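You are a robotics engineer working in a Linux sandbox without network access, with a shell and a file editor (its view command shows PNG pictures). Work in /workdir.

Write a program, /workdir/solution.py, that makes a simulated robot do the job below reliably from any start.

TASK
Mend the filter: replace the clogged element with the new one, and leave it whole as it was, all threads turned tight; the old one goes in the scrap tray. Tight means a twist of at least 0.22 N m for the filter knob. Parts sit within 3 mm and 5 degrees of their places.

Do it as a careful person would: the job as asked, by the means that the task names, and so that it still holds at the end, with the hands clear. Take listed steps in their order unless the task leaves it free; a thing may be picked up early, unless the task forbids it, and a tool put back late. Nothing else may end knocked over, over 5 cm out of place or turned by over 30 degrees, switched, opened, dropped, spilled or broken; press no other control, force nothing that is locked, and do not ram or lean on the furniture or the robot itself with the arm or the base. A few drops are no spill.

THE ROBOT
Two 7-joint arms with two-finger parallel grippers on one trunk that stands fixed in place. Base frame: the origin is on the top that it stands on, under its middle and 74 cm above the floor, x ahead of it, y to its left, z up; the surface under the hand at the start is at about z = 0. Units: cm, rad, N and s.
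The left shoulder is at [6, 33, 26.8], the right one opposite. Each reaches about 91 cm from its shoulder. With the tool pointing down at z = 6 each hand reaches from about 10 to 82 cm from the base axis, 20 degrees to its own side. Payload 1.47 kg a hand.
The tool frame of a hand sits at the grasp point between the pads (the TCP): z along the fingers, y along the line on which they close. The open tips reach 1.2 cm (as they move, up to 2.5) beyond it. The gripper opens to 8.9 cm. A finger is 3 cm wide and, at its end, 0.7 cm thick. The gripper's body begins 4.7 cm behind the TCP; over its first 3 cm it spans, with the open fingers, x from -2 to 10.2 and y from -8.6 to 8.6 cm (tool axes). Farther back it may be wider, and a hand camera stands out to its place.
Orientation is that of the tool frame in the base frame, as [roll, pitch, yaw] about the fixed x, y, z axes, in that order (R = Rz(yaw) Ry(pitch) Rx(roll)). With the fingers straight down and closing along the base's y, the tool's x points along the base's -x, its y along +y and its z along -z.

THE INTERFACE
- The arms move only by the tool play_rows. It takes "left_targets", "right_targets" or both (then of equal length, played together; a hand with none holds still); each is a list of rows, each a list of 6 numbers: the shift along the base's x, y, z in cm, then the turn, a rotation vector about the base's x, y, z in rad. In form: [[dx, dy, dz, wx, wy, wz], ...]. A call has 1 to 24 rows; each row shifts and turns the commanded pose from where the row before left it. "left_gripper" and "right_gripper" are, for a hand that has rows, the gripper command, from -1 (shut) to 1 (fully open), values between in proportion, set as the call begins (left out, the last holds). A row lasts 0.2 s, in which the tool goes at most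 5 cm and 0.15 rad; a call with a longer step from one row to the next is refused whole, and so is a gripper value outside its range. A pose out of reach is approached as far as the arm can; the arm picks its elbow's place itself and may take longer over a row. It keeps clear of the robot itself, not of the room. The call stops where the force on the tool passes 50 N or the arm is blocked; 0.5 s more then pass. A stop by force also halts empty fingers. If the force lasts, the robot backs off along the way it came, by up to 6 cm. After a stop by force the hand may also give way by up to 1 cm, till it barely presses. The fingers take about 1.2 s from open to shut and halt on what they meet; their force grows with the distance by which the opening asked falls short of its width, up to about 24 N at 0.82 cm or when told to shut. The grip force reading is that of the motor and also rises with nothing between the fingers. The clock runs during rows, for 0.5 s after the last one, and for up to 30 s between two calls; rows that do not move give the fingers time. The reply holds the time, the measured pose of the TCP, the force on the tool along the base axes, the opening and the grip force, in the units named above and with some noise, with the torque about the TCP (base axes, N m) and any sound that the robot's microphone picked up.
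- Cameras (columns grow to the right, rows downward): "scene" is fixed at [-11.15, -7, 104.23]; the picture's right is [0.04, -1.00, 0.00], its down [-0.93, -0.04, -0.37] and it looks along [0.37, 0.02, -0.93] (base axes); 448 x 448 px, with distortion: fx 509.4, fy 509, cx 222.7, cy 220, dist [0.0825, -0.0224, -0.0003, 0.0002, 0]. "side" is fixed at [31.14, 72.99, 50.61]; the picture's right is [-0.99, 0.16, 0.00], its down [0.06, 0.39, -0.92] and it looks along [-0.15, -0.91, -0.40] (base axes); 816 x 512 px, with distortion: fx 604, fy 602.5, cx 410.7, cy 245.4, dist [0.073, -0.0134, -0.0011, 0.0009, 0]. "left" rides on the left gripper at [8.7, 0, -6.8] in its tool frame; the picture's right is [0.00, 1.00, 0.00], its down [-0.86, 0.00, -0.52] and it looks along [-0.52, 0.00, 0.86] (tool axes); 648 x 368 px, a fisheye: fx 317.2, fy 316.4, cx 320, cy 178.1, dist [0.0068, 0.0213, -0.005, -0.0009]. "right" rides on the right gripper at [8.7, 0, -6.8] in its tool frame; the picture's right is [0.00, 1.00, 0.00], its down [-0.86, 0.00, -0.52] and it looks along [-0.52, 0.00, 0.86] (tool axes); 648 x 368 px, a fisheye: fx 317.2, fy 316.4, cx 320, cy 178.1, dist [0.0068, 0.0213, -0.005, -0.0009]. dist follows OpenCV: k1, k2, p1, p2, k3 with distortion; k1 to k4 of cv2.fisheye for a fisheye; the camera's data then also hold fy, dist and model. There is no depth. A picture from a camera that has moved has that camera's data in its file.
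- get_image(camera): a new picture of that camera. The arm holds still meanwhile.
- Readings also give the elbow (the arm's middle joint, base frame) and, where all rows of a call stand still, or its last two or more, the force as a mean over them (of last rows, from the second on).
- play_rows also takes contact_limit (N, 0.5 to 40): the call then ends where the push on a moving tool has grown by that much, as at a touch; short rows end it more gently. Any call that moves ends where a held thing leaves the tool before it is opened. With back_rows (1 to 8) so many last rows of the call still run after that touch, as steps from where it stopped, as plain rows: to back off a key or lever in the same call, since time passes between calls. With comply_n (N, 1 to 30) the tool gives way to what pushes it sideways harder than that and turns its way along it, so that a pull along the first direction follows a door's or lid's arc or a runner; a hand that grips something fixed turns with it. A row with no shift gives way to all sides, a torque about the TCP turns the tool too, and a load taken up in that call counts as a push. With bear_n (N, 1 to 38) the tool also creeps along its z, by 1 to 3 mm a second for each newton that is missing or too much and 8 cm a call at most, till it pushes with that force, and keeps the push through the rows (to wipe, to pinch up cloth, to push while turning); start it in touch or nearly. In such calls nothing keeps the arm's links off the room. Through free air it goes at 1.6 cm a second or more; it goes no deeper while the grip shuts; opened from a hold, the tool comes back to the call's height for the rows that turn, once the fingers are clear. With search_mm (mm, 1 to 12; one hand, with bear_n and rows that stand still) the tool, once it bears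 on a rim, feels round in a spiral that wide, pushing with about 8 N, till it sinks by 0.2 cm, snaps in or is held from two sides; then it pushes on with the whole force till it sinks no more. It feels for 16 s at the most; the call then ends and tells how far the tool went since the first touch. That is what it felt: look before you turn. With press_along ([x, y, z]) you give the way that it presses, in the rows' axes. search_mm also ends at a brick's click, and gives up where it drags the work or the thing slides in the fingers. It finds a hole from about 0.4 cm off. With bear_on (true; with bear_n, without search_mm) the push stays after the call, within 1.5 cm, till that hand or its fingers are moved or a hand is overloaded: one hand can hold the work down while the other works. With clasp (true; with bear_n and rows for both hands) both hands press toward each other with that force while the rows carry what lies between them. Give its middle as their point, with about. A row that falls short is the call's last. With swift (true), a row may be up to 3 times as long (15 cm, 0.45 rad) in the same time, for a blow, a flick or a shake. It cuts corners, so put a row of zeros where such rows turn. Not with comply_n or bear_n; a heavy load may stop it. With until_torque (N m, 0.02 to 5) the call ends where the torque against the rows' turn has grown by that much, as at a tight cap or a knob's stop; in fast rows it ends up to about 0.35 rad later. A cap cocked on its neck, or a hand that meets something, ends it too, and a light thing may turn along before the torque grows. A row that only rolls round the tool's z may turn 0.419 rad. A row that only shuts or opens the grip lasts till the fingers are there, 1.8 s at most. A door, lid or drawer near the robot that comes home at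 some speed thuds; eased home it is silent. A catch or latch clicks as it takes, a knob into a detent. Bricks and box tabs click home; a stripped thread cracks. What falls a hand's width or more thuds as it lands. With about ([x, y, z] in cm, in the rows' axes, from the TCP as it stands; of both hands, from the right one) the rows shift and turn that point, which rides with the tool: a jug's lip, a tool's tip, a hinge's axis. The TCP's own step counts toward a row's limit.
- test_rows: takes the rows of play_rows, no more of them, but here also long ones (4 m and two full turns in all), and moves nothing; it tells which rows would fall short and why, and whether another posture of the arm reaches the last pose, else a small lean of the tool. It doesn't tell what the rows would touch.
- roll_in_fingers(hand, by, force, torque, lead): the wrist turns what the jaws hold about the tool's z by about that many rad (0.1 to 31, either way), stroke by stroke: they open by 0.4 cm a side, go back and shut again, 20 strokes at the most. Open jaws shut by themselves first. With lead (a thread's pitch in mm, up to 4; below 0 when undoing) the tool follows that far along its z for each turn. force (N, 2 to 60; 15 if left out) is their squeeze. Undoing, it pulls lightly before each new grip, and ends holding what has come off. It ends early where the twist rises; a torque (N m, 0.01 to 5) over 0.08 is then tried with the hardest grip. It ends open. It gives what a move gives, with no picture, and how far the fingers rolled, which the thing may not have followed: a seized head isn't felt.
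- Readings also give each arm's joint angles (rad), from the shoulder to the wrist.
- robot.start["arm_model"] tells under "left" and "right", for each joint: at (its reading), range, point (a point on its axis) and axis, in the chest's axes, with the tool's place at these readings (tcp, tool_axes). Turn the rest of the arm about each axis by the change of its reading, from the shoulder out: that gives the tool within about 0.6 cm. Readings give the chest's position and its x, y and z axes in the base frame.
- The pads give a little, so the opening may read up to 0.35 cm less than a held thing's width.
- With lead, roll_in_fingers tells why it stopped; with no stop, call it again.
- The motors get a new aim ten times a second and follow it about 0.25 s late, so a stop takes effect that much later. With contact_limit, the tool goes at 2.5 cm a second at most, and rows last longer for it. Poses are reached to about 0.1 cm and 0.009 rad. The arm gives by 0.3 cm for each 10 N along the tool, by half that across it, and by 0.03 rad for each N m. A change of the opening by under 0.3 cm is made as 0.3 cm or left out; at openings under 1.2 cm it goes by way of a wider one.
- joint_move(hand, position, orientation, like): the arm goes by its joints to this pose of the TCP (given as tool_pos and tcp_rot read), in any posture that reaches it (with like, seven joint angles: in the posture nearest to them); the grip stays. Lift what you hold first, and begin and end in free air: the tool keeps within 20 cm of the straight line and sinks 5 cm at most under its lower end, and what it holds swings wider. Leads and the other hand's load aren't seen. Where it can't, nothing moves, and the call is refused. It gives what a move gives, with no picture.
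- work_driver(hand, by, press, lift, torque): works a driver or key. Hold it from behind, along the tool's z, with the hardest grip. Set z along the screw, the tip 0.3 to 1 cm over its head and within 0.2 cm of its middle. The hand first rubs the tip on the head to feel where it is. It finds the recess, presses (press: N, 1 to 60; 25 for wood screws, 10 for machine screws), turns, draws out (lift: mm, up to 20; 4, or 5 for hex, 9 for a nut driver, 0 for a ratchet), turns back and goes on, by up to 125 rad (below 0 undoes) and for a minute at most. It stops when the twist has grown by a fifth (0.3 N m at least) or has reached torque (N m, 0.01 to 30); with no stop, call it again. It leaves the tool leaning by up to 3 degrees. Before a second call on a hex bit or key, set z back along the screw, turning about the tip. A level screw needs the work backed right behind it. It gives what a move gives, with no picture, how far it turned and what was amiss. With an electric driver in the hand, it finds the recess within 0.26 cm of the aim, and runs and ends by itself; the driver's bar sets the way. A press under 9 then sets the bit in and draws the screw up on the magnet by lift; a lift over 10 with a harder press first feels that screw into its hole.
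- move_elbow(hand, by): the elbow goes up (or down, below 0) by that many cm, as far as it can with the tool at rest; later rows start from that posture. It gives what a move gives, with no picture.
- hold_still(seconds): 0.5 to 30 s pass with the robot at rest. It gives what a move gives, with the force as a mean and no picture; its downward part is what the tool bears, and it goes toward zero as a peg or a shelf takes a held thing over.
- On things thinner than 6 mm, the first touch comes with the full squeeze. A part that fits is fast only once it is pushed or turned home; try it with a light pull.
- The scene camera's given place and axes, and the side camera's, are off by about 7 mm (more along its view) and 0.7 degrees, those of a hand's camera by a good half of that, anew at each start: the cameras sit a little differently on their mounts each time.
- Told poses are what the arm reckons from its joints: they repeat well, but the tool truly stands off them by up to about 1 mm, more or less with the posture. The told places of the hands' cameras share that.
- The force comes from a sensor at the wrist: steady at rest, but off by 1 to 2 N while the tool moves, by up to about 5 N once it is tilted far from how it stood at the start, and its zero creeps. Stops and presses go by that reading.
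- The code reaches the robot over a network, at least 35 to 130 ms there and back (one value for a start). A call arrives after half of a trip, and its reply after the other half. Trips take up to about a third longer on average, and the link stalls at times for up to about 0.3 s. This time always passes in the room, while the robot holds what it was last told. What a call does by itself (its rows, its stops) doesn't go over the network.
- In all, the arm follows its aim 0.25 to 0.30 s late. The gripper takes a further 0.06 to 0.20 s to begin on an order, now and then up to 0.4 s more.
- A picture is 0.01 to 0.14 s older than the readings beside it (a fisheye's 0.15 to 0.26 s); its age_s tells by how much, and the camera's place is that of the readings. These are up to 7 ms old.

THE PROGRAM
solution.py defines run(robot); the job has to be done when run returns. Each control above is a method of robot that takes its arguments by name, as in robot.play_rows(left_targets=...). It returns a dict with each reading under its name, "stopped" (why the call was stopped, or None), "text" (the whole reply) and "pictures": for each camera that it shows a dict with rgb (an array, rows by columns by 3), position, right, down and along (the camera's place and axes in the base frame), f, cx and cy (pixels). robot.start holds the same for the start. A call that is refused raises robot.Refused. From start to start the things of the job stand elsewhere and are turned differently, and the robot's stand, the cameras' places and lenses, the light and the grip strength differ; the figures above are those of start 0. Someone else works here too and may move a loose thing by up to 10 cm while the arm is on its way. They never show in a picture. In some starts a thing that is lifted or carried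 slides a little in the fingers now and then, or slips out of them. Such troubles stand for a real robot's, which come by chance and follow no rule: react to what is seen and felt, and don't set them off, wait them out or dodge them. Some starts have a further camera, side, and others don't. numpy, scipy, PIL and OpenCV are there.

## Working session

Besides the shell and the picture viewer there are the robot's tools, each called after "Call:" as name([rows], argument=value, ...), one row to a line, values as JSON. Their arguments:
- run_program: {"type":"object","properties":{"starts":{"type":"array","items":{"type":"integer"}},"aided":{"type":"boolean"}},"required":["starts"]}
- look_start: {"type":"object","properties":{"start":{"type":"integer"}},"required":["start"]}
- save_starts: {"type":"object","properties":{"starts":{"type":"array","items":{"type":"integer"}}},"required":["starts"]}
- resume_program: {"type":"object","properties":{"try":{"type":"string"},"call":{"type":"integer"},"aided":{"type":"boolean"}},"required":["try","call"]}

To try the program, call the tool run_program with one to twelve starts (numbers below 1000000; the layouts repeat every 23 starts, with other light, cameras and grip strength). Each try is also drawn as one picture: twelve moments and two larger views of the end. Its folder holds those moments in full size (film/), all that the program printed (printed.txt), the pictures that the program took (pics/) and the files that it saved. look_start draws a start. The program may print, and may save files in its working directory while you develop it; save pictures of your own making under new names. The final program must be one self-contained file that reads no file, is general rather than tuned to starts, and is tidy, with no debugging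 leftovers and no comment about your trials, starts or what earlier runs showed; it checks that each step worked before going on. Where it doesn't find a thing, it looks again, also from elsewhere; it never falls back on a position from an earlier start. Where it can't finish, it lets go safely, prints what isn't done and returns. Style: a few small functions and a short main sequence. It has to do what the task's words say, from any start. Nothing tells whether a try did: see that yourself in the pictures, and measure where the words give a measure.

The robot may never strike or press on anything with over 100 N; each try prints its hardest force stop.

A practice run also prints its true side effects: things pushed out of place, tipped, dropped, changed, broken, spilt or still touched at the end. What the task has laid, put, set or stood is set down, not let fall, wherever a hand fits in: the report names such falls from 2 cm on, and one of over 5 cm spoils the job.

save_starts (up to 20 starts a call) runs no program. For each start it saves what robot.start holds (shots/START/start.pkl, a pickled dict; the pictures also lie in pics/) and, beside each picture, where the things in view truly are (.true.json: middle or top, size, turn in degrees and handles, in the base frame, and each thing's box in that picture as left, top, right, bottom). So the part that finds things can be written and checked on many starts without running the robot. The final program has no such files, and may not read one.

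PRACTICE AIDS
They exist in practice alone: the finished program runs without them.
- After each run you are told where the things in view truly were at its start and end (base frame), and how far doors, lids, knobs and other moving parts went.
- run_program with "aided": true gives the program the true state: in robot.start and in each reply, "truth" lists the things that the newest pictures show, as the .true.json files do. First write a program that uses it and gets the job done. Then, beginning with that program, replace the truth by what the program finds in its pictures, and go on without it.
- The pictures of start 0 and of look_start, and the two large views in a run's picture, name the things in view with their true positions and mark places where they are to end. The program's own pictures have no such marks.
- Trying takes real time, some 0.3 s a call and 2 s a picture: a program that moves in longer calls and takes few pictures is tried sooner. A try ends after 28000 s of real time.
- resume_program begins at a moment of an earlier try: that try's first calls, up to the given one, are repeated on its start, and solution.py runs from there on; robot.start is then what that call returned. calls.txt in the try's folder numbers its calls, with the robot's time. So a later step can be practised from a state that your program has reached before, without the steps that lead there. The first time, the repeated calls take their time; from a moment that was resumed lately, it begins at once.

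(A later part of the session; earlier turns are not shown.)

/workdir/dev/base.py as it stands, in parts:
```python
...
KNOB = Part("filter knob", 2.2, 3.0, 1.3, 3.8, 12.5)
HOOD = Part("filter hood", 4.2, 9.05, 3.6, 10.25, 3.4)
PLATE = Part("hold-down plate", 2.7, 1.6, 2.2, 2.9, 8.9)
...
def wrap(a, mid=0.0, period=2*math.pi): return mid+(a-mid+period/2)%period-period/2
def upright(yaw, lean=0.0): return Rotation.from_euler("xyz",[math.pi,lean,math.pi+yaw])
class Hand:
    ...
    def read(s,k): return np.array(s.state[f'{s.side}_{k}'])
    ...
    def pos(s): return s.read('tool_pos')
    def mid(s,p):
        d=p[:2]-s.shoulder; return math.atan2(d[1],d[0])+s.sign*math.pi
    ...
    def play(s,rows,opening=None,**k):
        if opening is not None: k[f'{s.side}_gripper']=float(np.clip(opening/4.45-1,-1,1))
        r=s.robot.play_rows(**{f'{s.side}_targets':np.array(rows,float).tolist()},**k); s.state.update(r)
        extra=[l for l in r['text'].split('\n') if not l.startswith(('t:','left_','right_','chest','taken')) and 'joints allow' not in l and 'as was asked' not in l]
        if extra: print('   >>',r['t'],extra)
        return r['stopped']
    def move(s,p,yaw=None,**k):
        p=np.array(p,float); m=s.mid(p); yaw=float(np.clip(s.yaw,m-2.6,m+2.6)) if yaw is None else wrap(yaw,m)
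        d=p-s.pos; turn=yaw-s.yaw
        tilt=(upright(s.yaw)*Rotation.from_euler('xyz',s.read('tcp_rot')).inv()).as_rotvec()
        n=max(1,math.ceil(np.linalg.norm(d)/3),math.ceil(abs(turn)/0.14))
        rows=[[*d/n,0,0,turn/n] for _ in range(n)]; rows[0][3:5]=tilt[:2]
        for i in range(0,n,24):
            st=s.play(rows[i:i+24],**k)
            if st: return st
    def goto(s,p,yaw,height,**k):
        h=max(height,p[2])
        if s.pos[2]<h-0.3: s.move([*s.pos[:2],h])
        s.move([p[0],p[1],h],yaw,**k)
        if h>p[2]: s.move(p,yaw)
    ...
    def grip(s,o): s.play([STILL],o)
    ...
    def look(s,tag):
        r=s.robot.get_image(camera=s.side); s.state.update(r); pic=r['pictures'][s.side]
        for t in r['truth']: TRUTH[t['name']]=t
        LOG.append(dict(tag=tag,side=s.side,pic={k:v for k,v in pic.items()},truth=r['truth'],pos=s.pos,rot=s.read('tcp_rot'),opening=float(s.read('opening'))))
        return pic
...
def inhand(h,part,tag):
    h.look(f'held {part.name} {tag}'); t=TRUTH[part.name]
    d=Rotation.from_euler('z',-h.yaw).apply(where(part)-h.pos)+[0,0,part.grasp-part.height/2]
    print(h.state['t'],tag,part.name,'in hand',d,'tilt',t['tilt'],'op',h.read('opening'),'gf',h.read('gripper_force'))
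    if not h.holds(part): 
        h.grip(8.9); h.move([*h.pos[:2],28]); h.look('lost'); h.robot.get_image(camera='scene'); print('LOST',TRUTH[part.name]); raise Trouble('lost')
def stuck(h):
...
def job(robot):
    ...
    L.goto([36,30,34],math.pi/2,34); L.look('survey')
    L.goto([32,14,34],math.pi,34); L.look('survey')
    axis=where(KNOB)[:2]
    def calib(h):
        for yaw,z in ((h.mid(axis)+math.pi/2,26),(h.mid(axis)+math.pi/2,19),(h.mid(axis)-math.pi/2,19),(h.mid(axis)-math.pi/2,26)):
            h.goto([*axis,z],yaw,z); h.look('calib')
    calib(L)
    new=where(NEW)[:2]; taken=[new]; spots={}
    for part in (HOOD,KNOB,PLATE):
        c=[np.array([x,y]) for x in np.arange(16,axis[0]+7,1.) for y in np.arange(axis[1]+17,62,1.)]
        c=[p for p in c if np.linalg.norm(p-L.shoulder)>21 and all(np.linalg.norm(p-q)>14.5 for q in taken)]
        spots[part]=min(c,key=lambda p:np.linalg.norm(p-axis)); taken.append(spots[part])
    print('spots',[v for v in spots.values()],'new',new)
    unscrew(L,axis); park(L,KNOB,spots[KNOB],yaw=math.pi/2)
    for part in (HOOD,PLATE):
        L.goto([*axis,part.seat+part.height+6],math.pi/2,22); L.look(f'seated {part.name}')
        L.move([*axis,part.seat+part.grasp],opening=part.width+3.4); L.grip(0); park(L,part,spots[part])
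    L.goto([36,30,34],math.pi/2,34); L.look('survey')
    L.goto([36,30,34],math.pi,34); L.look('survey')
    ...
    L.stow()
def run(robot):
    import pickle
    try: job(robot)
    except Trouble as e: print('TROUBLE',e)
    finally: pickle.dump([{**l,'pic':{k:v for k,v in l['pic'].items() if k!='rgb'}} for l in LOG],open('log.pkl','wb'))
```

Call:
run_program(starts=[3,5,6,7,8,9], aided=true)

```text
start 3: the program ran to its end; ended at 200 s after 128 calls; force stops 0; side effects: none; picture: runs/014_start3/film.png
truly, at the start (base frame, cm): new element middle [24.4, 31.2, 2.8], turned -164.0 degrees; hold-down plate middle [22.3, 5.0, 9.7], turned -90.0 degrees; filter hood middle [22.3, 5.0, 7.9], turned -90.0 degrees; filter knob middle [22.3, 5.0, 14.0], turned -90.0 degrees; clogged element middle [22.3, 5.0, 6.2], turned -90.0 degrees; tray top [25.8, -28.0, 0.4], turned -90.0 degrees; leaflet middle [50.8, 8.1, 13.3], turned -94.0 degrees
truly, at the end (base frame, cm): new element middle [24.4, 31.2, 2.8], turned -164.0 degrees; hold-down plate middle [22.3, 5.0, 9.7], turned -90.0 degrees; filter hood middle [22.3, 5.0, 7.9], turned -90.0 degrees; filter knob middle [16.1, 52.1, 1.5], turned 93.0 degrees; clogged element middle [22.3, 5.0, 6.2], turned -90.0 degrees; tray top [25.8, -28.0, 0.4], turned -90.0 degrees; scrap tray middle [25.8, -28.0, 1.8], turned -90.0 degrees; tool box lid middle [55.2, 52.0, 16.7], turned to -0.0 degrees (shut 0.0, open 105.0)
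truly, parts that move: tool box lid turns from 0 (shut) to 105 (open) degrees: -0 at the start, -0 to -0 on the way, -0 at the end
.051]']
   >> 144.4 ['head pan, tilt: [0.035, 1.051]']
   >> 145.2 ['head pan, tilt: [0.035, 1.051]']
   >> 146.9 ['head pan, tilt: [0.035, 1.051]']
   >> 149.8 ['head pan, tilt: [0.035, 1.051]']
   >> 151.0 ['head pan, tilt: [0.035, 1.051]']
   >> 151.8 ['head pan, tilt: [0.035, 1.051]']
   >> 154.2 ['head pan, tilt: [0.035, 1.051]']
   >> 157.0 ['head pan, tilt: [0.035, 1.051]']
   >> 157.8 ['head pan, tilt: [0.035, 1.051]']
   >> 159.6 ['head pan, tilt: [0.035, 1.051]']
   >> 163.1 ['head pan, tilt: [0.035, 1.051]']
   >> 164.3 ['head pan, tilt: [0.035, 1.051]']
   >> 165.1 ['head pan, tilt: [0.035, 1.051]']
   >> 167.4 ['head pan, tilt: [0.035, 1.051]']
   >> 170.2 ['head pan, tilt: [0.035, 1.051]']
   >> 171.0 ['head pan, tilt: [0.035, 1.051]']
   >> 172.8 ['head pan, tilt: [0.035, 1.051]']
   >> 175.6 ['head pan, tilt: [0.035, 1.051]']
   >> 176.7 ['head pan, tilt: [0.035, 1.051]']
   >> 177.5 ['head pan, tilt: [0.035, 1.051]']
off after 11 17.025731203674216
177.5 gripped filter knob in hand [ 0.02  0.01 -0.05] tilt 0 op 1.29 gf 28.0
   >> 178.5 ['head pan, tilt: [0.035, 1.051]']
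178.5 lifted filter knob in hand [ 0.03  0.04 -0.06] tilt 0 op 1.29 gf 27.3
   >> 182.9 ['head pan, tilt: [0.035, 1.051]']
   >> 184.5 ['head pan, tilt: [0.035, 1.051]']
184.5 carried filter knob in hand [ 0.03 -0.07 -0.23] tilt 0 op 1.29 gf 27.5
   >> 187.0 ['head pan, tilt: [0.035, 1.051]']
   set at 0.28000000000000025
   >> 188.3 ['head pan, tilt: [0.035, 1.051]']
   >> 189.3 ['head pan, tilt: [0.035, 1.051]']
   >> 191.0 ['head pan, tilt: [0.035, 1.051]']
   >> 192.6 ["left hand out of reach, approached as far as the arm can: row 5 (row 5: the arm would meet the robot's body; short by 3.0 cm and 0.0 rad)", 'head pan, tilt: [0.035, 1.051]']
   >> 193.4 ["left hand out of reach, approached as far as the arm can: row 1 (row 1: the arm would meet the robot's body; short by 3.0 cm and 0.0 rad)", 'head pan, tilt: [0.035, 1.051]']
   >> 194.8 ["left hand out of reach, approached as far as the arm can: row 1 (row 1: the arm would meet the robot's body; short by 2.8 cm and 0.0 rad)", 'head pan, tilt: [0.035, 1.051]']
   >> 196.6 ['head pan, tilt: [0.035, 1.051]']
196.6 gripped filter hood in hand [-35.55  -3.21  -8.39] tilt 0 op 0.0 gf 22.0
   >> 198.6 ['head pan, tilt: [0.035, 1.051]']
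   >> 199.6 ['head pan, tilt: [0.035, 1.051]']
LOST {'name': 'filter hood', 'centre': [22.3, 5.0, 7.9], 'size': [8.4, 8.4, 9.0], 'yaw': -90.0, 'tilt': 0, 'foot_top_z': [3.4, 12.5]}
TROUBLE lost

start 5: the program ran to its end; ended at 511 s after 346 calls; force stops 0; side effects: none; picture: runs/014_start5/film.png
truly, at the start (base frame, cm): new element middle [35.3, 24.1, 2.8], turned 45.0 degrees; hold-down plate middle [27.3, 5.0, 9.7], turned -90.0 degrees; filter hood middle [27.3, 5.0, 7.9], turned -90.0 degrees; filter knob middle [27.3, 5.0, 14.0], turned -90.0 degrees; clogged element middle [27.3, 5.0, 6.2], turned -90.0 degrees; tray top [30.8, -28.0, 0.4], turned -90.0 degrees; leaflet middle [57.1, -2.2, 13.3], turned -87.0 degrees; scrap tray middle [30.8, -28.0, 1.8], turned -90.0 degrees
truly, at the end (base frame, cm): new element middle [27.3, 5.1, 6.2], turned 45.0 degrees; hold-down plate middle [27.3, 5.0, 9.7], turned -90.0 degrees; filter hood middle [27.3, 5.0, 7.9], turned -90.0 degrees; filter knob middle [27.3, 5.0, 13.9], turned 82.0 degrees; clogged element middle [30.9, -28.0, 3.2], turned -90.0 degrees; tray top [30.8, -28.0, 0.4], turned -90.0 degrees; scrap tray middle [30.8, -28.0, 1.8], turned -90.0 degrees; tool box lid middle [60.2, 52.0, 16.7], turned to -0.0 degrees (shut 0.0, open 105.0); tool box middle [60.3, 52.0, 6.2], turned -87.0 degrees
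truly, parts that move: tool box lid turns from 0 (shut) to 105 (open) degrees: -0 at the start, -0 to -0 on the way, -0 at the end
filter hood in hand [ 0.04 -0.03 -0.01] tilt 0 op 3.61 gf 28.3
198.4 carried filter hood in hand [ 0.04 -0.01 -0.04] tilt 0 op 3.61 gf 28.4
   set at 0.009999999999999787
211.2 gripped hold-down plate in hand [ 0.03  0.   -0.06] tilt 0 op 2.2 gf 27.6
212.2 lifted hold-down plate in hand [ 0.   -0.03 -0.09] tilt 1 op 2.2 gf 28.1
217.6 carried hold-down plate in hand [ 0.12 -0.01  0.  ] tilt 0 op 2.2 gf 27.6
   set at 0.06000000000000005
254.0 gripped clogged element in hand [-0.05  0.1  -0.02] tilt 0 op 5.61 gf 27.5
255.5 lifted clogged element in hand [-0.01  0.11  0.  ] tilt 0 op 5.61 gf 27.4
260.9 carried clogged element in hand [ 0.01  0.02 -0.04] tilt 0 op 5.61 gf 27.3
   set at 0.04999999999999927
tray [ 30.8 -28. ] [30.8, -28.0, 1.8]
280.1 gripped new element in hand [ 0.11 -0.03  0.01] tilt 0 op 5.39 gf 27.3
281.7 lifted new element in hand [ 0.04 -0.04 -0.04] tilt 0 op 5.39 gf 27.0
288.4 carried new element in hand [ 0.06  0.08 -0.06] tilt 0 op 5.39 gf 26.9
   touch 0.05999999999999872
   seated [0.   0.1  0.05] 0
306.3 gripped hold-down plate in hand [0.05 0.01 0.04] tilt 0 op 2.2 gf 28.0
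307.9 lifted hold-down plate in hand [0.06 0.03 0.08] tilt 1 op 2.2 gf 28.1
312.6 carried hold-down plate in hand [ 0.06 -0.02 -0.  ] tilt 0 op 2.2 gf 27.9
   touch -0.050000000000000266
   seated [ 0.  0. -0.] 0
331.2 gripped filter hood in hand [ 0.03  0.   -0.08] tilt 0 op 3.61 gf 27.9
332.8 lifted filter hood in hand [-0.    0.01 -0.04] tilt 1 op 3.61 gf 27.8
339.6 carried filter hood in hand [-0.03  0.01  0.03] tilt 1 op 3.61 gf 27.7
   touch 0.0600000000000005
   seated [ 0.    0.   -0.03] 0
359.2 gripped filter knob in hand [-0.07 -0.08 -0.05] tilt 0 op 1.32 gf 28.3
360.9 lifted filter knob in hand [-0.05 -0.05 -0.08] tilt 0 op 1.28 gf 27.6
365.5 carried filter knob in hand [-0.08 -0.02 -0.12] tilt 0 op 1.28 gf 27.7
   knob touch 16.98
   >> 471.5 ['stopped in row 7 (left hand): the torque grew by the amount asked; the commanded pose is now the measured one']
   tight 106.6 [0.1  0.06 0.04]
   tight 104.3 [0.11 0.08 0.07]
   tight 102.1 [0.11 0.08 0.07]
   tight 100.0 [0.14 0.1  0.1 ]
   tight 97.6 [0.16 0.12 0.11]
   tight 95.2 [0.2  0.17 0.1 ]
   tight 93.2 [0.31 0.15 0.16]
   tight 90.7 [0.28 0.34 0.21]
   tight 88.4 [0.35 0.26 0.22]
   tight 86.5 [0.46 0.21 0.23]
   tight 84.3 [0.37 0.34 0.15]
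   tight 81.7 [0.36 0.3  0.38]
{'name': 'filter knob', 'centre': [27.3, 5.0, 13.9], 'size': [4.4, 2.0, 3.0], 'yaw': 82.0, 'tilt': 0, 'foot_top_z': [12.4, 15.4]}

start 6: the program crashed; ended at 28 s after 18 calls; force stops 0; side effects: none; picture: runs/014_start6/film.png
truly, at the start (base frame, cm): new element middle [30.2, 38.0, 2.8], turned -160.0 degrees; hold-down plate middle [27.3, 10.0, 9.7], turned -90.0 degrees; filter hood middle [27.3, 10.0, 7.9], turned -90.0 degrees; filter knob middle [27.3, 10.0, 14.0], turned -90.0 degrees; clogged element middle [27.3, 10.0, 6.2], turned -90.0 degrees; tray top [30.8, -23.0, 0.4], turned -90.0 degrees; leaflet middle [53.7, 2.3, 13.3], turned -77.0 degrees; tool box lid middle [60.2, 57.0, 16.7], turned to -0.0 degrees (shut 0.0, open 105.0)
truly, at the end (base frame, cm): new element middle [30.2, 38.0, 2.8], turned -160.0 degrees; hold-down plate middle [27.3, 10.0, 9.7], turned -90.0 degrees; filter hood middle [27.3, 10.0, 7.9], turned -90.0 degrees; filter knob middle [27.3, 10.0, 14.0], turned -90.0 degrees; clogged element middle [27.3, 10.0, 6.2], turned -90.0 degrees; tray top [30.8, -23.0, 0.4], turned -90.0 degrees; leaflet middle [53.7, 2.3, 13.3], turned -77.0 degrees; scrap tray middle [30.8, -23.0, 1.8], turned -90.0 degrees
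truly, parts that move: tool box lid turns from 0 (shut) to 105 (open) degrees: -0 at the start, -0 to -0 on the way, -0 at the end
Traceback (most recent call last):
  File "solution.py", line 166, in run
    try: job(robot)
         ~~~^^^^^^^
  File "solution.py", line 142, in job
    spots[part]=min(c,key=lambda p:np.linalg.norm(p-axis)); taken.append(spots[part])
                ~~~^^^^^^^^^^^^^^^^^^^^^^^^^^^^^^^^^^^^^^^
ValueError: min() iterable argument is empty

start 7: the program ran to its end; ended at 530 s after 348 calls; force stops 0; side effects: none; picture: runs/014_start7/film.png
truly, at the start (base frame, cm): new element middle [28.4, 35.0, 2.8], turned -42.0 degrees; hold-down plate middle [22.3, 0.0, 9.7], turned -90.0 degrees; filter hood middle [22.3, 0.0, 7.9], turned -90.0 degrees; filter knob middle [22.3, 0.0, 14.0], turned -90.0 degrees; clogged element middle [22.3, 0.0, 6.2], turned -90.0 degrees; tray top [25.8, -33.0, 0.4], turned -90.0 degrees; leaflet middle [51.3, -3.0, 13.3], turned -83.0 degrees; scrap tray middle [25.8, -33.0, 1.8], turned -90.0 degrees; tool box lid middle [55.2, 47.0, 16.7], turned to -0.0 degrees (shut 0.0, open 105.0)
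truly, at the end (base frame, cm): new element middle [22.4, 0.0, 6.2], turned -42.0 degrees; hold-down plate middle [22.4, 0.1, 9.7], turned -90.0 degrees; filter hood middle [22.3, -0.1, 7.9], turned -90.0 degrees; filter knob middle [22.3, 0.0, 13.9], turned -85.0 degrees; clogged element middle [25.8, -33.0, 3.2], turned -90.0 degrees; tray top [25.8, -33.0, 0.4], turned -90.0 degrees; tool box lid middle [55.2, 47.0, 16.7], turned to -0.0 degrees (shut 0.0, open 105.0); scrap tray middle [25.8, -33.0, 1.8], turned -90.0 degrees; tool box middle [55.3, 47.0, 6.2], turned -87.0 degrees
truly, parts that move: tool box lid turns from 0 (shut) to 105 (open) degrees: -0 at the start, -0 to -0 on the way, -0 at the end
 hand [-0.01  0.01  0.02] tilt 0 op 3.6 gf 28.1
199.1 lifted filter hood in hand [-0.02 -0.04  0.04] tilt 0 op 3.6 gf 28.0
202.7 carried filter hood in hand [-0.08  0.04  0.  ] tilt 0 op 3.6 gf 27.7
   set at 0.0
215.4 gripped hold-down plate in hand [-0.06 -0.04  0.03] tilt 0 op 2.2 gf 28.0
216.4 lifted hold-down plate in hand [-0.07 -0.    0.04] tilt 0 op 2.2 gf 28.6
223.8 carried hold-down plate in hand [-0.1   0.02  0.01] tilt 0 op 2.2 gf 28.4
   set at -0.040000000000000036
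262.5 gripped clogged element in hand [ 0.04 -0.03  0.08] tilt 0 op 5.6 gf 27.2
264.0 lifted clogged element in hand [ 0.01 -0.01  0.06] tilt 0 op 5.6 gf 27.2
268.8 carried clogged element in hand [ 0.   -0.08  0.08] tilt 0 op 5.6 gf 26.8
   set at -0.06999999999999995
tray [ 25.8 -33. ] [25.8, -33.0, 1.8]
287.3 gripped new element in hand [-0.01  0.01  0.08] tilt 0 op 5.47 gf 27.2
289.0 lifted new element in hand [0.02 0.06 0.01] tilt 1 op 5.47 gf 27.1
296.7 carried new element in hand [0.03 0.02 0.08] tilt 0 op 5.47 gf 26.9
   touch -0.040000000000000924
   seated [0.1  0.   0.05] 0
315.9 gripped hold-down plate in hand [ 0.02 -0.01  0.02] tilt 0 op 2.2 gf 28.2
317.6 lifted hold-down plate in hand [ 0.04 -0.02 -0.01] tilt 1 op 2.2 gf 27.9
323.3 carried hold-down plate in hand [0.1  0.03 0.01] tilt 0 op 2.2 gf 28.0
   touch -0.030000000000000693
   seated [ 0.1  0.1 -0. ] 0
341.2 gripped filter hood in hand [-0.06 -0.04  0.01] tilt 0 op 3.6 gf 27.5
342.9 lifted filter hood in hand [-0.07  0.04  0.04] tilt 1 op 3.6 gf 27.8
348.6 carried filter hood in hand [-0.03 -0.02 -0.  ] tilt 0 op 3.6 gf 27.8
   touch 0.0
   seated [ 0.   -0.1  -0.03] 0
368.9 gripped filter knob in hand [-0.09  0.05  0.  ] tilt 0 op 1.28 gf 27.5
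370.6 lifted filter knob in hand [-0.15  0.05 -0.06] tilt 1 op 1.28 gf 27.9
375.2 carried filter knob in hand [-0.17 -0.01 -0.03] tilt 0 op 1.28 gf 27.8
   knob touch 17.12
   >> 491.8 ['stopped in row 6 (left hand): the torque grew by the amount asked; the commanded pose is now the measured one']
   tight 116.9 [0.09 0.06 0.05]
   tight 114.4 [0.08 0.07 0.06]
   tight 112.2 [0.14 0.07 0.07]
   tight 110.2 [0.14 0.08 0.06]
   tight 107.8 [0.13 0.1  0.12]
   tight 105.5 [0.2  0.14 0.08]
   tight 103.4 [0.21 0.11 0.1 ]
   tight 101.2 [0.32 0.21 0.13]
   tight 98.9 [0.33 0.21 0.22]
   tight 96.7 [0.3  0.23 0.3 ]
   tight 94.3 [0.45 0.33 0.25]
{'name': 'filter knob', 'centre': [22.3, 0.0, 13.9], 'size': [4.4, 2.0, 3.0], 'yaw': -85.0, 'tilt': 0, 'foot_top_z': [12.4, 15.4]}

start 8: the program ran to its end; ended at 541 s after 356 calls; force stops 0; side effects: none; picture: runs/014_start8/film.png
truly, at the start (base frame, cm): new element middle [30.9, 16.2, 2.8], turned 154.0 degrees; hold-down plate middle [22.3, 0.0, 9.7], turned -90.0 degrees; filter hood middle [22.3, 0.0, 7.9], turned -90.0 degrees; filter knob middle [22.3, 0.0, 14.0], turned -90.0 degrees; clogged element middle [22.3, 0.0, 6.2], turned -90.0 degrees; tray top [25.8, -33.0, 0.4], turned -90.0 degrees; leaflet middle [52.4, -2.7, 13.3], turned -96.0 degrees; scrap tray middle [25.8, -33.0, 1.8], turned -90.0 degrees
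truly, at the end (base frame, cm): new element middle [22.4, 0.1, 6.2], turned 154.0 degrees; hold-down plate middle [22.3, -0.1, 9.7], turned -80.0 degrees; filter hood middle [22.3, 0.1, 7.9], turned -90.0 degrees; filter knob middle [22.3, 0.0, 13.9], turned 83.0 degrees; clogged element middle [25.9, -33.0, 3.2], turned -90.0 degrees; tray top [25.8, -33.0, 0.4], turned -90.0 degrees; tool box lid middle [55.2, 47.0, 16.7], turned to -0.0 degrees (shut 0.0, open 105.0); scrap tray middle [25.8, -33.0, 1.8], turned -90.0 degrees; tool box middle [55.3, 47.0, 6.2], turned -87.0 degrees
truly, parts that move: tool box lid turns from 0 (shut) to 105 (open) degrees: -0 at the start, -0 to -0 on the way, -0 at the end
] tilt 0 op 5.59 gf 27.4
292.1 lifted new element in hand [-0.03 -0.01 -0.06] tilt 1 op 5.59 gf 26.6
298.8 carried new element in hand [ 0.09 -0.04 -0.08] tilt 0 op 5.59 gf 27.0
   touch 0.09999999999999964
   seated [0.1  0.1  0.05] 0
   >> 310.7 ["left hand out of reach, approached as far as the arm can: row 12 (row 12: the arm would meet the robot's body; short by 2.8 cm and 0.0 rad)"]
   >> 311.6 ["left hand out of reach, approached as far as the arm can: row 1 (row 1: the arm would meet the robot's body; short by 3.0 cm and 0.0 rad)"]
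   >> 312.5 ["left hand out of reach, approached as far as the arm can: row 1 (row 1: the arm would meet the robot's body; short by 2.9 cm and 0.0 rad)"]
   >> 313.9 ["left hand out of reach, approached as far as the arm can: row 1 (row 1: the arm would meet the robot's body; short by 2.9 cm and 0.017 rad)"]
315.7 gripped hold-down plate in hand [ 26.5    2.78 -23.12] tilt 0 op 0.0 gf 19.8
LOST {'name': 'hold-down plate', 'centre': [15.9, 59.1, 0.8], 'size': [5.4, 5.4, 1.6], 'yaw': -80.0, 'tilt': 0, 'foot_top_z': [0.0, 1.6]}
328.9 gripped hold-down plate in hand [-0.06  0.04  0.03] tilt 0 op 2.19 gf 27.6
330.6 lifted hold-down plate in hand [-0.17  0.04  0.11] tilt 0 op 2.19 gf 27.6
336.4 carried hold-down plate in hand [-0.14  0.02  0.05] tilt 0 op 2.19 gf 27.8
   touch -0.06000000000000005
   seated [ 0.  -0.1 -0. ] 0
355.6 gripped filter hood in hand [ 0.02 -0.02 -0.03] tilt 0 op 3.6 gf 27.7
357.3 lifted filter hood in hand [ 0.03 -0.07  0.06] tilt 1 op 3.6 gf 28.0
364.0 carried filter hood in hand [-0.01  0.01 -0.1 ] tilt 0 op 3.6 gf 27.7
   touch 0.0
   seated [ 0.    0.1  -0.03] 0
384.8 gripped filter knob in hand [-0.06 -0.04 -0.07] tilt 0 op 1.28 gf 28.2
386.6 lifted filter knob in hand [-0.1   0.03 -0.05] tilt 0 op 1.28 gf 27.8
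391.9 carried filter knob in hand [-0.12 -0.01 -0.06] tilt 0 op 1.28 gf 27.9
   knob touch 16.97
   >> 501.3 ['stopped in row 6 (left hand): the torque grew by the amount asked; the commanded pose is now the measured one']
   tight 105.4 [0.12 0.08 0.07]
   tight 103.1 [0.11 0.1  0.09]
   tight 100.9 [0.21 0.12 0.08]
   tight 98.3 [0.11 0.05 0.18]
   tight 96.3 [0.21 0.2  0.19]
   tight 94.0 [0.31 0.21 0.26]
   tight 91.7 [0.29 0.12 0.1 ]
   tight 89.5 [0.22 0.22 0.23]
   tight 87.3 [0.31 0.36 0.29]
   tight 85.2 [0.43 0.24 0.24]
   tight 82.8 [0.53 0.41 0.44]
{'name': 'filter knob', 'centre': [22.3, 0.0, 13.9], 'size': [4.4, 2.0, 3.0], 'yaw': 83.0, 'tilt': 0, 'foot_top_z': [12.4, 15.4]}

start 9: the program ran to its end; ended at 534 s after 359 calls; force stops 0; side effects: none; picture: runs/014_start9/film.png
truly, at the start (base frame, cm): new element middle [41.7, 30.3, 2.8], turned -121.0 degrees; hold-down plate middle [32.3, 0.0, 9.7], turned -90.0 degrees; filter hood middle [32.3, 0.0, 7.9], turned -90.0 degrees; filter knob middle [32.3, 0.0, 14.0], turned -90.0 degrees; clogged element middle [32.3, 0.0, 6.2], turned -90.0 degrees; tray top [35.8, -33.0, 0.4], turned -90.0 degrees; leaflet middle [58.9, -2.1, 13.3], turned -93.0 degrees; scrap tray middle [35.8, -33.0, 1.8], turned -90.0 degrees
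truly, at the end (base frame, cm): new element middle [32.4, 0.0, 6.2], turned -121.0 degrees; hold-down plate middle [32.3, 0.0, 9.7], turned -85.0 degrees; filter hood middle [32.4, 0.0, 7.9], turned -90.0 degrees; filter knob middle [32.3, 0.0, 13.9], turned 84.0 degrees; clogged element middle [35.8, -33.1, 3.2], turned -90.0 degrees; tray top [35.8, -33.0, 0.4], turned -90.0 degrees; scrap tray middle [35.8, -33.0, 1.8], turned -90.0 degrees; tool box lid middle [65.2, 47.0, 16.7], turned to -0.0 degrees (shut 0.0, open 105.0)
truly, parts that move: tool box lid turns from 0 (shut) to 105 (open) degrees: -0 at the start, -0 to -0 on the way, -0 at the end
04 -0.03] tilt 0 op 2.2 gf 27.9
224.8 carried hold-down plate in hand [ 0.08 -0.01 -0.04] tilt 0 op 2.2 gf 28.0
   set at 0.03000000000000025
261.9 gripped clogged element in hand [ 0.01  0.02 -0.03] tilt 0 op 5.59 gf 27.2
263.4 lifted clogged element in hand [0.01 0.05 0.01] tilt 1 op 5.59 gf 26.9
268.1 carried clogged element in hand [-0.01  0.02 -0.02] tilt 0 op 5.59 gf 26.6
   set at 0.04999999999999927
tray [ 35.8 -33. ] [35.8, -33.0, 1.8]
286.9 gripped new element in hand [-0.03 -0.05  0.06] tilt 0 op 5.59 gf 27.1
288.6 lifted new element in hand [ 0.04 -0.1   0.08] tilt 0 op 5.59 gf 27.4
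296.2 carried new element in hand [-0.07 -0.04  0.03] tilt 1 op 5.59 gf 27.0
   touch 0.009999999999999787
   seated [0.1  0.   0.05] 0
314.4 gripped hold-down plate in hand [-0.04 -0.03 -0.01] tilt 0 op 2.2 gf 28.1
   >> 316.3 ['heard: thud']
316.3 lifted hold-down plate in hand [ -0.14   0.08 -11.65] tilt 5 op 1.63 gf 1.6
LOST {'name': 'hold-down plate', 'centre': [34.2, 44.0, 0.8], 'size': [5.4, 5.4, 1.6], 'yaw': -89.0, 'tilt': 0, 'foot_top_z': [0.0, 1.6]}
327.9 gripped hold-down plate in hand [ 0.08 -0.05 -0.02] tilt 0 op 2.2 gf 28.2
329.6 lifted hold-down plate in hand [ 0.09 -0.03 -0.04] tilt 0 op 2.2 gf 27.7
335.1 carried hold-down plate in hand [ 0.09 -0.06 -0.07] tilt 0 op 2.2 gf 27.1
   touch 0.06999999999999895
   seated [ 0.  0. -0.] 0
353.7 gripped filter hood in hand [-0.02 -0.07 -0.08] tilt 0 op 3.61 gf 28.3
355.4 lifted filter hood in hand [-0.09 -0.07 -0.06] tilt 0 op 3.61 gf 27.5
361.1 carried filter hood in hand [-0.05 -0.04 -0.03] tilt 0 op 3.61 gf 27.3
   touch 0.0600000000000005
   seated [ 0.1   0.   -0.03] 0
381.1 gripped filter knob in hand [-0.07 -0.05 -0.04] tilt 0 op 1.29 gf 27.9
382.9 lifted filter knob in hand [-0.1   0.   -0.07] tilt 0 op 1.29 gf 28.2
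387.8 carried filter knob in hand [-0.1   0.03 -0.27] tilt 1 op 1.29 gf 27.9
   knob touch 17.22
   >> 495.4 ['stopped in row 7 (left hand): the torque grew by the amount asked; the commanded pose is now the measured one']
   tight 106.2 [0.1  0.07 0.06]
   tight 103.9 [0.13 0.07 0.07]
   tight 101.7 [0.14 0.08 0.09]
   tight 99.5 [0.17 0.12 0.09]
   tight 97.4 [0.22 0.11 0.08]
   tight 95.1 [0.13 0.19 0.09]
   tight 92.8 [0.19 0.17 0.26]
   tight 90.5 [0.39 0.18 0.07]
   tight 88.4 [0.22 0.35 0.2 ]
   tight 86.2 [0.38 0.24 0.22]
   tight 83.8 [0.51 0.25 0.43]
{'name': 'filter knob', 'centre': [32.3, 0.0, 13.9], 'size': [4.4, 2.0, 3.0], 'yaw': 84.0, 'tilt': 0, 'foot_top_z': [12.4, 15.4]}
```

```bash
cd /workdir && python - <<'E'
s=open('dev/base.py').read()
a=s.index("    def move(s,p,yaw=None,**k):"); b=s.index("    def goto(")
s=s[:a]+'''    def polar(s,p,yaw):
        d=p[:2]-s.shoulder; return np.array([np.hypot(*d),math.atan2(d[1],d[0]),p[2],yaw])
    def move(s,p,yaw=None,**k):
        p=np.array(p,float); m=s.mid(p); yaw=float(np.clip(s.yaw,m-2.6,m+2.6)) if yaw is None else wrap(yaw,m)
        a,b=s.polar(s.pos,s.yaw),s.polar(p,yaw); d=b-a
        n=max(1,math.ceil(np.linalg.norm(d[:3]*[1,max(a[0],b[0]),1])/3),math.ceil(abs(d[3])/0.14))
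        r,az,z,y=np.linspace(a,b,n+1).T
        rows=np.diff(np.c_[r*np.cos(az),r*np.sin(az),z,0*z,0*z,y],axis=0)
        rows[0,3:5]=(upright(s.yaw)*Rotation.from_euler('xyz',s.read('tcp_rot')).inv()).as_rotvec()[:2]
        for i in range(0,n,24):
            st=s.play(rows[i:i+24],**k)
            if st: return st
'''+s[b:]
s=s.replace("'chest','taken')","'chest','taken','head')")
s=s.replace("all(np.linalg.norm(p-q)>14.5 for q in taken)","all(np.linalg.norm(p-q)>11 for q in taken) and (part is not PLATE or np.linalg.norm(p-spots[HOOD])>14.5)")
s=s.replace("for part in (HOOD,KNOB,PLATE):\n        c=","for part in (HOOD,PLATE,KNOB):\n        c=")
s=s.replace("np.arange(16,axis[0]+7,1.)","np.arange(16,axis[0]+9,1.)").replace("np.arange(axis[1]+17,62,1.)","np.arange(axis[1]+15,62,1.)")
s=s.replace("""        h.grip(8.9); h.move([*h.pos[:2],28]); h.look('lost')""","""        print('at',h.pos); h.grip(8.9); h.move([*h.pos[:2],28]); h.look('lost')""")
s=s.replace("def run(robot):\n    import pickle","_p=print\nF=None\ndef print(*a,**k): _p(*a,**k,file=F,flush=True)\ndef run(robot):\n    import pickle\n    global F\n    F=open('log.txt','w')")
open('dev/base.py','w').write(s); open('solution.py','w').write(s)
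E
```

```text
(no output)
```

Call:
run_program(starts=[3,6,11,12,14,15,16,17,19,20,21,22], aided=true)

```text
start 3: the program ran to its end; ended at 448 s after 327 calls; force stops 0; side effects: none; picture: runs/015_start3/film.png
truly, at the start (base frame, cm): new element middle [24.4, 31.2, 2.8], turned -164.0 degrees; hold-down plate middle [22.3, 5.0, 9.7], turned -90.0 degrees; filter hood middle [22.3, 5.0, 7.9], turned -90.0 degrees; filter knob middle [22.3, 5.0, 14.0], turned -90.0 degrees; clogged element middle [22.3, 5.0, 6.2], turned -90.0 degrees; tray top [25.8, -28.0, 0.4], turned -90.0 degrees; leaflet middle [50.8, 8.1, 13.3], turned -94.0 degrees
truly, at the end (base frame, cm): new element middle [22.4, 5.0, 6.2], turned -164.0 degrees; hold-down plate middle [22.4, 5.0, 9.7], turned -90.0 degrees; filter hood middle [22.3, 4.8, 8.6], turned -90.0 degrees; filter knob middle [22.3, 5.0, 14.6], turned 179.0 degrees; clogged element middle [25.8, -28.0, 3.2], turned -90.0 degrees; tray top [25.8, -28.0, 0.4], turned -90.0 degrees; tool box lid middle [55.2, 52.0, 16.7], turned to -0.0 degrees (shut 0.0, open 105.0); scrap tray middle [25.8, -28.0, 1.8], turned -90.0 degrees; tool box middle [55.3, 52.0, 6.2], turned -87.0 degrees
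truly, parts that move: tool box lid turns from 0 (shut) to 105 (open) degrees: -0 at the start, -0 to -0 on the way, -0 at the end

start 6: the program ran to its end; ended at 175 s after 110 calls; force stops 0; side effects: none; picture: runs/015_start6/film.png
truly, at the start (base frame, cm): new element middle [30.2, 38.0, 2.8], turned -160.0 degrees; hold-down plate middle [27.3, 10.0, 9.7], turned -90.0 degrees; filter hood middle [27.3, 10.0, 7.9], turned -90.0 degrees; filter knob middle [27.3, 10.0, 14.0], turned -90.0 degrees; clogged element middle [27.3, 10.0, 6.2], turned -90.0 degrees; tray top [30.8, -23.0, 0.4], turned -90.0 degrees; leaflet middle [53.7, 2.3, 13.3], turned -77.0 degrees; tool box lid middle [60.2, 57.0, 16.7], turned to -0.0 degrees (shut 0.0, open 105.0)
truly, at the end (base frame, cm): new element middle [30.2, 38.0, 2.8], turned -160.0 degrees; hold-down plate middle [27.3, 10.0, 9.7], turned -90.0 degrees; filter hood middle [27.3, 10.0, 7.9], turned -90.0 degrees; filter knob middle [40.1, 45.7, 0.9], turned -81.0 degrees; clogged element middle [27.3, 10.0, 6.2], turned -90.0 degrees; tray top [30.8, -23.0, 0.4], turned -90.0 degrees; tool box lid middle [60.2, 57.0, 16.7], turned to -0.0 degrees (shut 0.0, open 105.0); tool box middle [60.3, 57.0, 6.2], turned -87.0 degrees; scrap tray middle [30.8, -23.0, 1.8], turned -90.0 degrees
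truly, parts that move: tool box lid turns from 0 (shut) to 105 (open) degrees: -0 at the start, -0 to -0 on the way, -0 at the end

start 11: the program ran to its end; ended at 519 s after 355 calls; force stops 0; side effects: none; picture: runs/015_start11/film.png
truly, at the start (base frame, cm): new element middle [28.6, 23.4, 2.8], turned 95.0 degrees; hold-down plate middle [27.3, 5.0, 9.7], turned -90.0 degrees; filter hood middle [27.3, 5.0, 7.9], turned -90.0 degrees; filter knob middle [27.3, 5.0, 14.0], turned -90.0 degrees; clogged element middle [27.3, 5.0, 6.2], turned -90.0 degrees; tray top [30.8, -28.0, 0.4], turned -90.0 degrees; leaflet middle [53.1, 5.8, 13.3], turned -99.0 degrees; scrap tray middle [30.8, -28.0, 1.8], turned -90.0 degrees
truly, at the end (base frame, cm): new element middle [27.2, 5.0, 6.2], turned 95.0 degrees; hold-down plate middle [27.3, 5.0, 9.7], turned -90.0 degrees; filter hood middle [27.3, 5.0, 7.9], turned -90.0 degrees; filter knob middle [27.3, 5.0, 13.9], turned 83.0 degrees; clogged element middle [30.8, -27.9, 3.2], turned -90.0 degrees; tray top [30.8, -28.0, 0.4], turned -90.0 degrees; scrap tray middle [30.8, -28.0, 1.8], turned -90.0 degrees; tool box lid middle [60.2, 52.0, 16.7], turned to -0.0 degrees (shut 0.0, open 105.0); tool box middle [60.3, 52.0, 6.2], turned -87.0 degrees
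truly, parts that move: tool box lid turns from 0 (shut) to 105 (open) degrees: -0 at the start, -0 to -0 on the way, -0 at the end

start 12: the program ran to its end; ended at 451 s after 320 calls; force stops 0; side effects: none; picture: runs/015_start12/film.png
truly, at the start (base frame, cm): new element middle [28.8, 34.6, 2.8], turned -166.0 degrees; hold-down plate middle [27.3, 5.0, 9.7], turned -90.0 degrees; filter hood middle [27.3, 5.0, 7.9], turned -90.0 degrees; filter knob middle [27.3, 5.0, 14.0], turned -90.0 degrees; clogged element middle [27.3, 5.0, 6.2], turned -90.0 degrees; tray top [30.8, -28.0, 0.4], turned -90.0 degrees; leaflet middle [57.7, -3.1, 13.3], turned -102.0 degrees; tool box lid middle [60.2, 52.0, 16.7], turned to -0.0 degrees (shut 0.0, open 105.0); scrap tray middle [30.8, -28.0, 1.8], turned -90.0 degrees; tool box middle [60.3, 52.0, 6.2], turned -87.0 degrees
truly, at the end (base frame, cm): new element middle [27.3, 4.9, 6.2], turned -166.0 degrees; hold-down plate middle [27.3, 5.0, 9.7], turned -86.0 degrees; filter hood middle [27.4, 4.9, 8.6], turned -94.0 degrees; filter knob middle [27.3, 5.0, 14.6], turned 179.0 degrees; clogged element middle [30.9, -27.9, 3.2], turned -90.0 degrees; tray top [30.8, -28.0, 0.4], turned -90.0 degrees; scrap tray middle [30.8, -28.0, 1.8], turned -90.0 degrees; tool box lid middle [60.2, 52.0, 16.7], turned to -0.0 degrees (shut 0.0, open 105.0); tool box middle [60.3, 52.0, 6.2], turned -87.0 degrees
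truly, parts that move: tool box lid turns from 0 (shut) to 105 (open) degrees: -0 at the start, -0 to -0 on the way, -0 at the end

start 14: the program ran to its end; ended at 447 s after 319 calls; force stops 0; side effects: none; picture: runs/015_start14/film.png
truly, at the start (base frame, cm): new element middle [26.8, 40.0, 2.8], turned -73.0 degrees; hold-down plate middle [27.3, 5.0, 9.7], turned -90.0 degrees; filter hood middle [27.3, 5.0, 7.9], turned -90.0 degrees; filter knob middle [27.3, 5.0, 14.0], turned -90.0 degrees; clogged element middle [27.3, 5.0, 6.2], turned -90.0 degrees; tray top [30.8, -28.0, 0.4], turned -90.0 degrees; leaflet middle [56.8, 5.3, 13.3], turned -102.0 degrees; tool box lid middle [60.2, 52.0, 16.7], turned to -0.0 degrees (shut 0.0, open 105.0); scrap tray middle [30.8, -28.0, 1.8], turned -90.0 degrees
truly, at the end (base frame, cm): new element middle [27.2, 5.0, 6.2], turned -74.0 degrees; hold-down plate middle [27.4, 5.0, 9.7], turned -85.0 degrees; filter hood middle [27.2, 4.9, 8.6], turned -90.0 degrees; filter knob middle [27.3, 5.0, 14.6], turned 179.0 degrees; clogged element middle [30.8, -28.0, 3.2], turned -96.0 degrees; tray top [30.8, -28.0, 0.4], turned -90.0 degrees; scrap tray middle [30.8, -28.0, 1.8], turned -90.0 degrees; tool box lid middle [60.2, 52.0, 16.7], turned to -0.0 degrees (shut 0.0, open 105.0); tool box middle [60.3, 52.0, 6.2], turned -87.0 degrees
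truly, parts that move: tool box lid turns from 0 (shut) to 105 (open) degrees: -0 at the start, -0 to -0 on the way, -0 at the end

start 15: the program ran to its end; ended at 466 s after 320 calls; force stops 0; side effects: none; picture: runs/015_start15/film.png
truly, at the start (base frame, cm): new element middle [43.4, 23.4, 2.8], turned 27.0 degrees; hold-down plate middle [27.3, 5.0, 9.7], turned -90.0 degrees; filter hood middle [27.3, 5.0, 7.9], turned -90.0 degrees; filter knob middle [27.3, 5.0, 14.0], turned -90.0 degrees; clogged element middle [27.3, 5.0, 6.2], turned -90.0 degrees; tray top [30.8, -28.0, 0.4], turned -90.0 degrees; scrap tray middle [30.8, -28.0, 1.8], turned -90.0 degrees; leaflet middle [59.5, 2.2, 13.3], turned -91.0 degrees
truly, at the end (base frame, cm): new element middle [27.3, 5.1, 6.2], turned 27.0 degrees; hold-down plate middle [27.4, 5.0, 9.7], turned -90.0 degrees; filter hood middle [27.2, 4.7, 8.6], turned -94.0 degrees; filter knob middle [27.3, 5.0, 14.6], turned 50.0 degrees; clogged element middle [31.0, -28.1, 3.2], turned -85.0 degrees; tray top [30.8, -28.0, 0.4], turned -90.0 degrees; scrap tray middle [30.8, -28.0, 1.8], turned -90.0 degrees; tool box lid middle [60.2, 52.0, 16.7], turned to -0.0 degrees (shut 0.0, open 105.0); tool box middle [60.3, 52.0, 6.2], turned -87.0 degrees
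truly, parts that move: tool box lid turns from 0 (shut) to 105 (open) degrees: -0 at the start, -0 to -0 on the way, -0 at the end

start 16: the program ran to its end; ended at 453 s after 320 calls; force stops 0; side effects: none; picture: runs/015_start16/film.png
truly, at the start (base frame, cm): new element middle [35.8, 32.1, 2.8], turned 35.0 degrees; hold-down plate middle [27.3, 0.0, 9.7], turned -90.0 degrees; filter hood middle [27.3, 0.0, 7.9], turned -90.0 degrees; filter knob middle [27.3, 0.0, 14.0], turned -90.0 degrees; clogged element middle [27.3, 0.0, 6.2], turned -90.0 degrees; tray top [30.8, -33.0, 0.4], turned -90.0 degrees; leaflet middle [56.6, -6.9, 13.3], turned -89.0 degrees
truly, at the end (base frame, cm): new element middle [27.2, 0.0, 6.2], turned 35.0 degrees; hold-down plate middle [27.4, 0.0, 9.7], turned -90.0 degrees; filter hood middle [27.3, -0.2, 8.6], turned -90.0 degrees; filter knob middle [27.3, 0.0, 14.6], turned 180.0 degrees; clogged element middle [30.9, -33.0, 3.2], turned -90.0 degrees; tray top [30.8, -33.0, 0.4], turned -90.0 degrees; scrap tray middle [30.8, -33.0, 1.8], turned -90.0 degrees; tool box lid middle [60.2, 47.0, 16.7], turned to -0.0 degrees (shut 0.0, open 105.0); tool box middle [60.3, 47.0, 6.2], turned -87.0 degrees
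truly, parts that move: tool box lid turns from 0 (shut) to 105 (open) degrees: -0 at the start, -0 to -0 on the way, -0 at the end

start 17: the program ran to its end; ended at 518 s after 342 calls; force stops 0; side effects: none; picture: runs/015_start17/film.png
truly, at the start (base frame, cm): new element middle [34.9, 30.9, 2.8], turned -132.0 degrees; hold-down plate middle [32.3, 10.0, 9.7], turned -90.0 degrees; filter hood middle [32.3, 10.0, 7.9], turned -90.0 degrees; filter knob middle [32.3, 10.0, 14.0], turned -90.0 degrees; clogged element middle [32.3, 10.0, 6.2], turned -90.0 degrees; tray top [35.8, -23.0, 0.4], turned -90.0 degrees; leaflet middle [58.0, 1.6, 13.3], turned -84.0 degrees; scrap tray middle [35.8, -23.0, 1.8], turned -90.0 degrees
truly, at the end (base frame, cm): new element middle [32.3, 10.1, 6.2], turned -132.0 degrees; hold-down plate middle [32.4, 10.1, 9.7], turned -90.0 degrees; filter hood middle [32.4, 10.0, 7.9], turned -90.0 degrees; filter knob middle [32.3, 10.0, 13.9], turned 71.0 degrees; clogged element middle [35.8, -22.9, 3.2], turned -90.0 degrees; tray top [35.8, -23.0, 0.4], turned -90.0 degrees; scrap tray middle [35.8, -23.0, 1.8], turned -90.0 degrees; tool box lid middle [65.2, 57.0, 16.7], turned to -0.0 degrees (shut 0.0, open 105.0)
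truly, parts that move: tool box lid turns from 0 (shut) to 105 (open) degrees: -0 at the start, -0 to -0 on the way, -0 at the end

start 19: the program ran to its end; ended at 547 s after 347 calls; force stops 0; side effects: none; picture: runs/015_start19/film.png
truly, at the start (base frame, cm): new element middle [29.0, 15.4, 2.8], turned -141.0 degrees; hold-down plate middle [32.3, -5.0, 9.7], turned -90.0 degrees; filter hood middle [32.3, -5.0, 7.9], turned -90.0 degrees; filter knob middle [32.3, -5.0, 14.0], turned -90.0 degrees; clogged element middle [32.3, -5.0, 6.2], turned -90.0 degrees; tray top [35.8, -38.0, 0.4], turned -90.0 degrees; scrap tray middle [35.8, -38.0, 1.8], turned -90.0 degrees; leaflet middle [57.1, -2.9, 13.3], turned -104.0 degrees
truly, at the end (base frame, cm): new element middle [32.3, -5.0, 6.2], turned -141.0 degrees; hold-down plate middle [32.3, -4.9, 9.7], turned -90.0 degrees; filter hood middle [32.4, -5.0, 7.9], turned -90.0 degrees; filter knob middle [32.3, -5.0, 13.9], turned 83.0 degrees; clogged element middle [35.8, -38.0, 3.2], turned -90.0 degrees; tray top [35.8, -38.0, 0.4], turned -90.0 degrees; scrap tray middle [35.8, -38.0, 1.8], turned -90.0 degrees; tool box lid middle [65.2, 42.0, 16.7], turned to -0.0 degrees (shut 0.0, open 105.0)
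truly, parts that move: tool box lid turns from 0 (shut) to 105 (open) degrees: -0 at the start, -0 to -0 on the way, -0 at the end

start 20: the program ran to its end; ended at 462 s after 320 calls; force stops 0; side effects: none; picture: runs/015_start20/film.png
truly, at the start (base frame, cm): new element middle [27.5, 28.2, 2.8], turned -5.0 degrees; hold-down plate middle [27.3, 0.0, 9.7], turned -90.0 degrees; filter hood middle [27.3, 0.0, 7.9], turned -90.0 degrees; filter knob middle [27.3, 0.0, 14.0], turned -90.0 degrees; clogged element middle [27.3, 0.0, 6.2], turned -90.0 degrees; tray top [30.8, -33.0, 0.4], turned -90.0 degrees; leaflet middle [52.8, -5.5, 13.3], turned -97.0 degrees; scrap tray middle [30.8, -33.0, 1.8], turned -90.0 degrees; tool box lid middle [60.2, 47.0, 16.7], turned to -0.0 degrees (shut 0.0, open 105.0)
truly, at the end (base frame, cm): new element middle [27.3, 0.0, 6.2], turned -5.0 degrees; hold-down plate middle [27.3, -0.1, 9.7], turned -90.0 degrees; filter hood middle [27.2, -0.2, 8.6], turned -101.0 degrees; filter knob middle [27.3, 0.0, 14.6], turned 175.0 degrees; clogged element middle [30.9, -33.1, 3.2], turned -90.0 degrees; tray top [30.8, -33.0, 0.4], turned -90.0 degrees; scrap tray middle [30.8, -33.0, 1.8], turned -90.0 degrees; tool box lid middle [60.2, 47.0, 16.7], turned to -0.0 degrees (shut 0.0, open 105.0); tool box middle [60.3, 47.0, 6.2], turned -87.0 degrees
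truly, parts that move: tool box lid turns from 0 (shut) to 105 (open) degrees: -0 at the start, -0 to -0 on the way, -0 at the end

start 21: the program ran to its end; ended at 514 s after 349 calls; force stops 0; side effects: none; picture: runs/015_start21/film.png
truly, at the start (base frame, cm): new element middle [33.9, 21.7, 2.8], turned 117.0 degrees; hold-down plate middle [27.3, 5.0, 9.7], turned -90.0 degrees; filter hood middle [27.3, 5.0, 7.9], turned -90.0 degrees; filter knob middle [27.3, 5.0, 14.0], turned -90.0 degrees; clogged element middle [27.3, 5.0, 6.2], turned -90.0 degrees; tray top [30.8, -28.0, 0.4], turned -90.0 degrees; leaflet middle [58.6, 2.6, 13.3], turned -92.0 degrees; scrap tray middle [30.8, -28.0, 1.8], turned -90.0 degrees
truly, at the end (base frame, cm): new element middle [27.3, 5.0, 6.2], turned 117.0 degrees; hold-down plate middle [27.2, 5.0, 9.7], turned -90.0 degrees; filter hood middle [27.3, 5.0, 7.9], turned -90.0 degrees; filter knob middle [27.3, 5.0, 13.9], turned 82.0 degrees; clogged element middle [31.0, -28.0, 3.2], turned -90.0 degrees; tray top [30.8, -28.0, 0.4], turned -90.0 degrees; scrap tray middle [30.8, -28.0, 1.8], turned -90.0 degrees; tool box lid middle [60.2, 52.0, 16.7], turned to -0.0 degrees (shut 0.0, open 105.0); tool box middle [60.3, 52.0, 6.2], turned -87.0 degrees
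truly, parts that move: tool box lid turns from 0 (shut) to 105 (open) degrees: -0 at the start, -0 to -0 on the way, -0 at the end

start 22: the program ran to its end; ended at 527 s after 350 calls; force stops 0; side effects: none; picture: runs/015_start22/film.png
truly, at the start (base frame, cm): new element middle [41.5, 19.5, 2.8], turned -10.0 degrees; hold-down plate middle [32.3, -5.0, 9.7], turned -90.0 degrees; filter hood middle [32.3, -5.0, 7.9], turned -90.0 degrees; filter knob middle [32.3, -5.0, 14.0], turned -90.0 degrees; clogged element middle [32.3, -5.0, 6.2], turned -90.0 degrees; tray top [35.8, -38.0, 0.4], turned -90.0 degrees; leaflet middle [56.3, -13.4, 13.3], turned -87.0 degrees; scrap tray middle [35.8, -38.0, 1.8], turned -90.0 degrees
truly, at the end (base frame, cm): new element middle [32.3, -5.1, 6.2], turned -10.0 degrees; hold-down plate middle [32.3, -5.0, 9.7], turned -90.0 degrees; filter hood middle [32.2, -4.9, 7.9], turned -91.0 degrees; filter knob middle [32.3, -5.0, 13.9], turned 81.0 degrees; clogged element middle [35.8, -38.0, 3.2], turned -90.0 degrees; tray top [35.8, -38.0, 0.4], turned -90.0 degrees; scrap tray middle [35.8, -38.0, 1.8], turned -90.0 degrees; tool box lid middle [65.2, 42.0, 16.7], turned to -0.0 degrees (shut 0.0, open 105.0)
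truly, parts that move: tool box lid turns from 0 (shut) to 105 (open) degrees: -0 at the start, -0 to -0 on the way, -0 at the end
```

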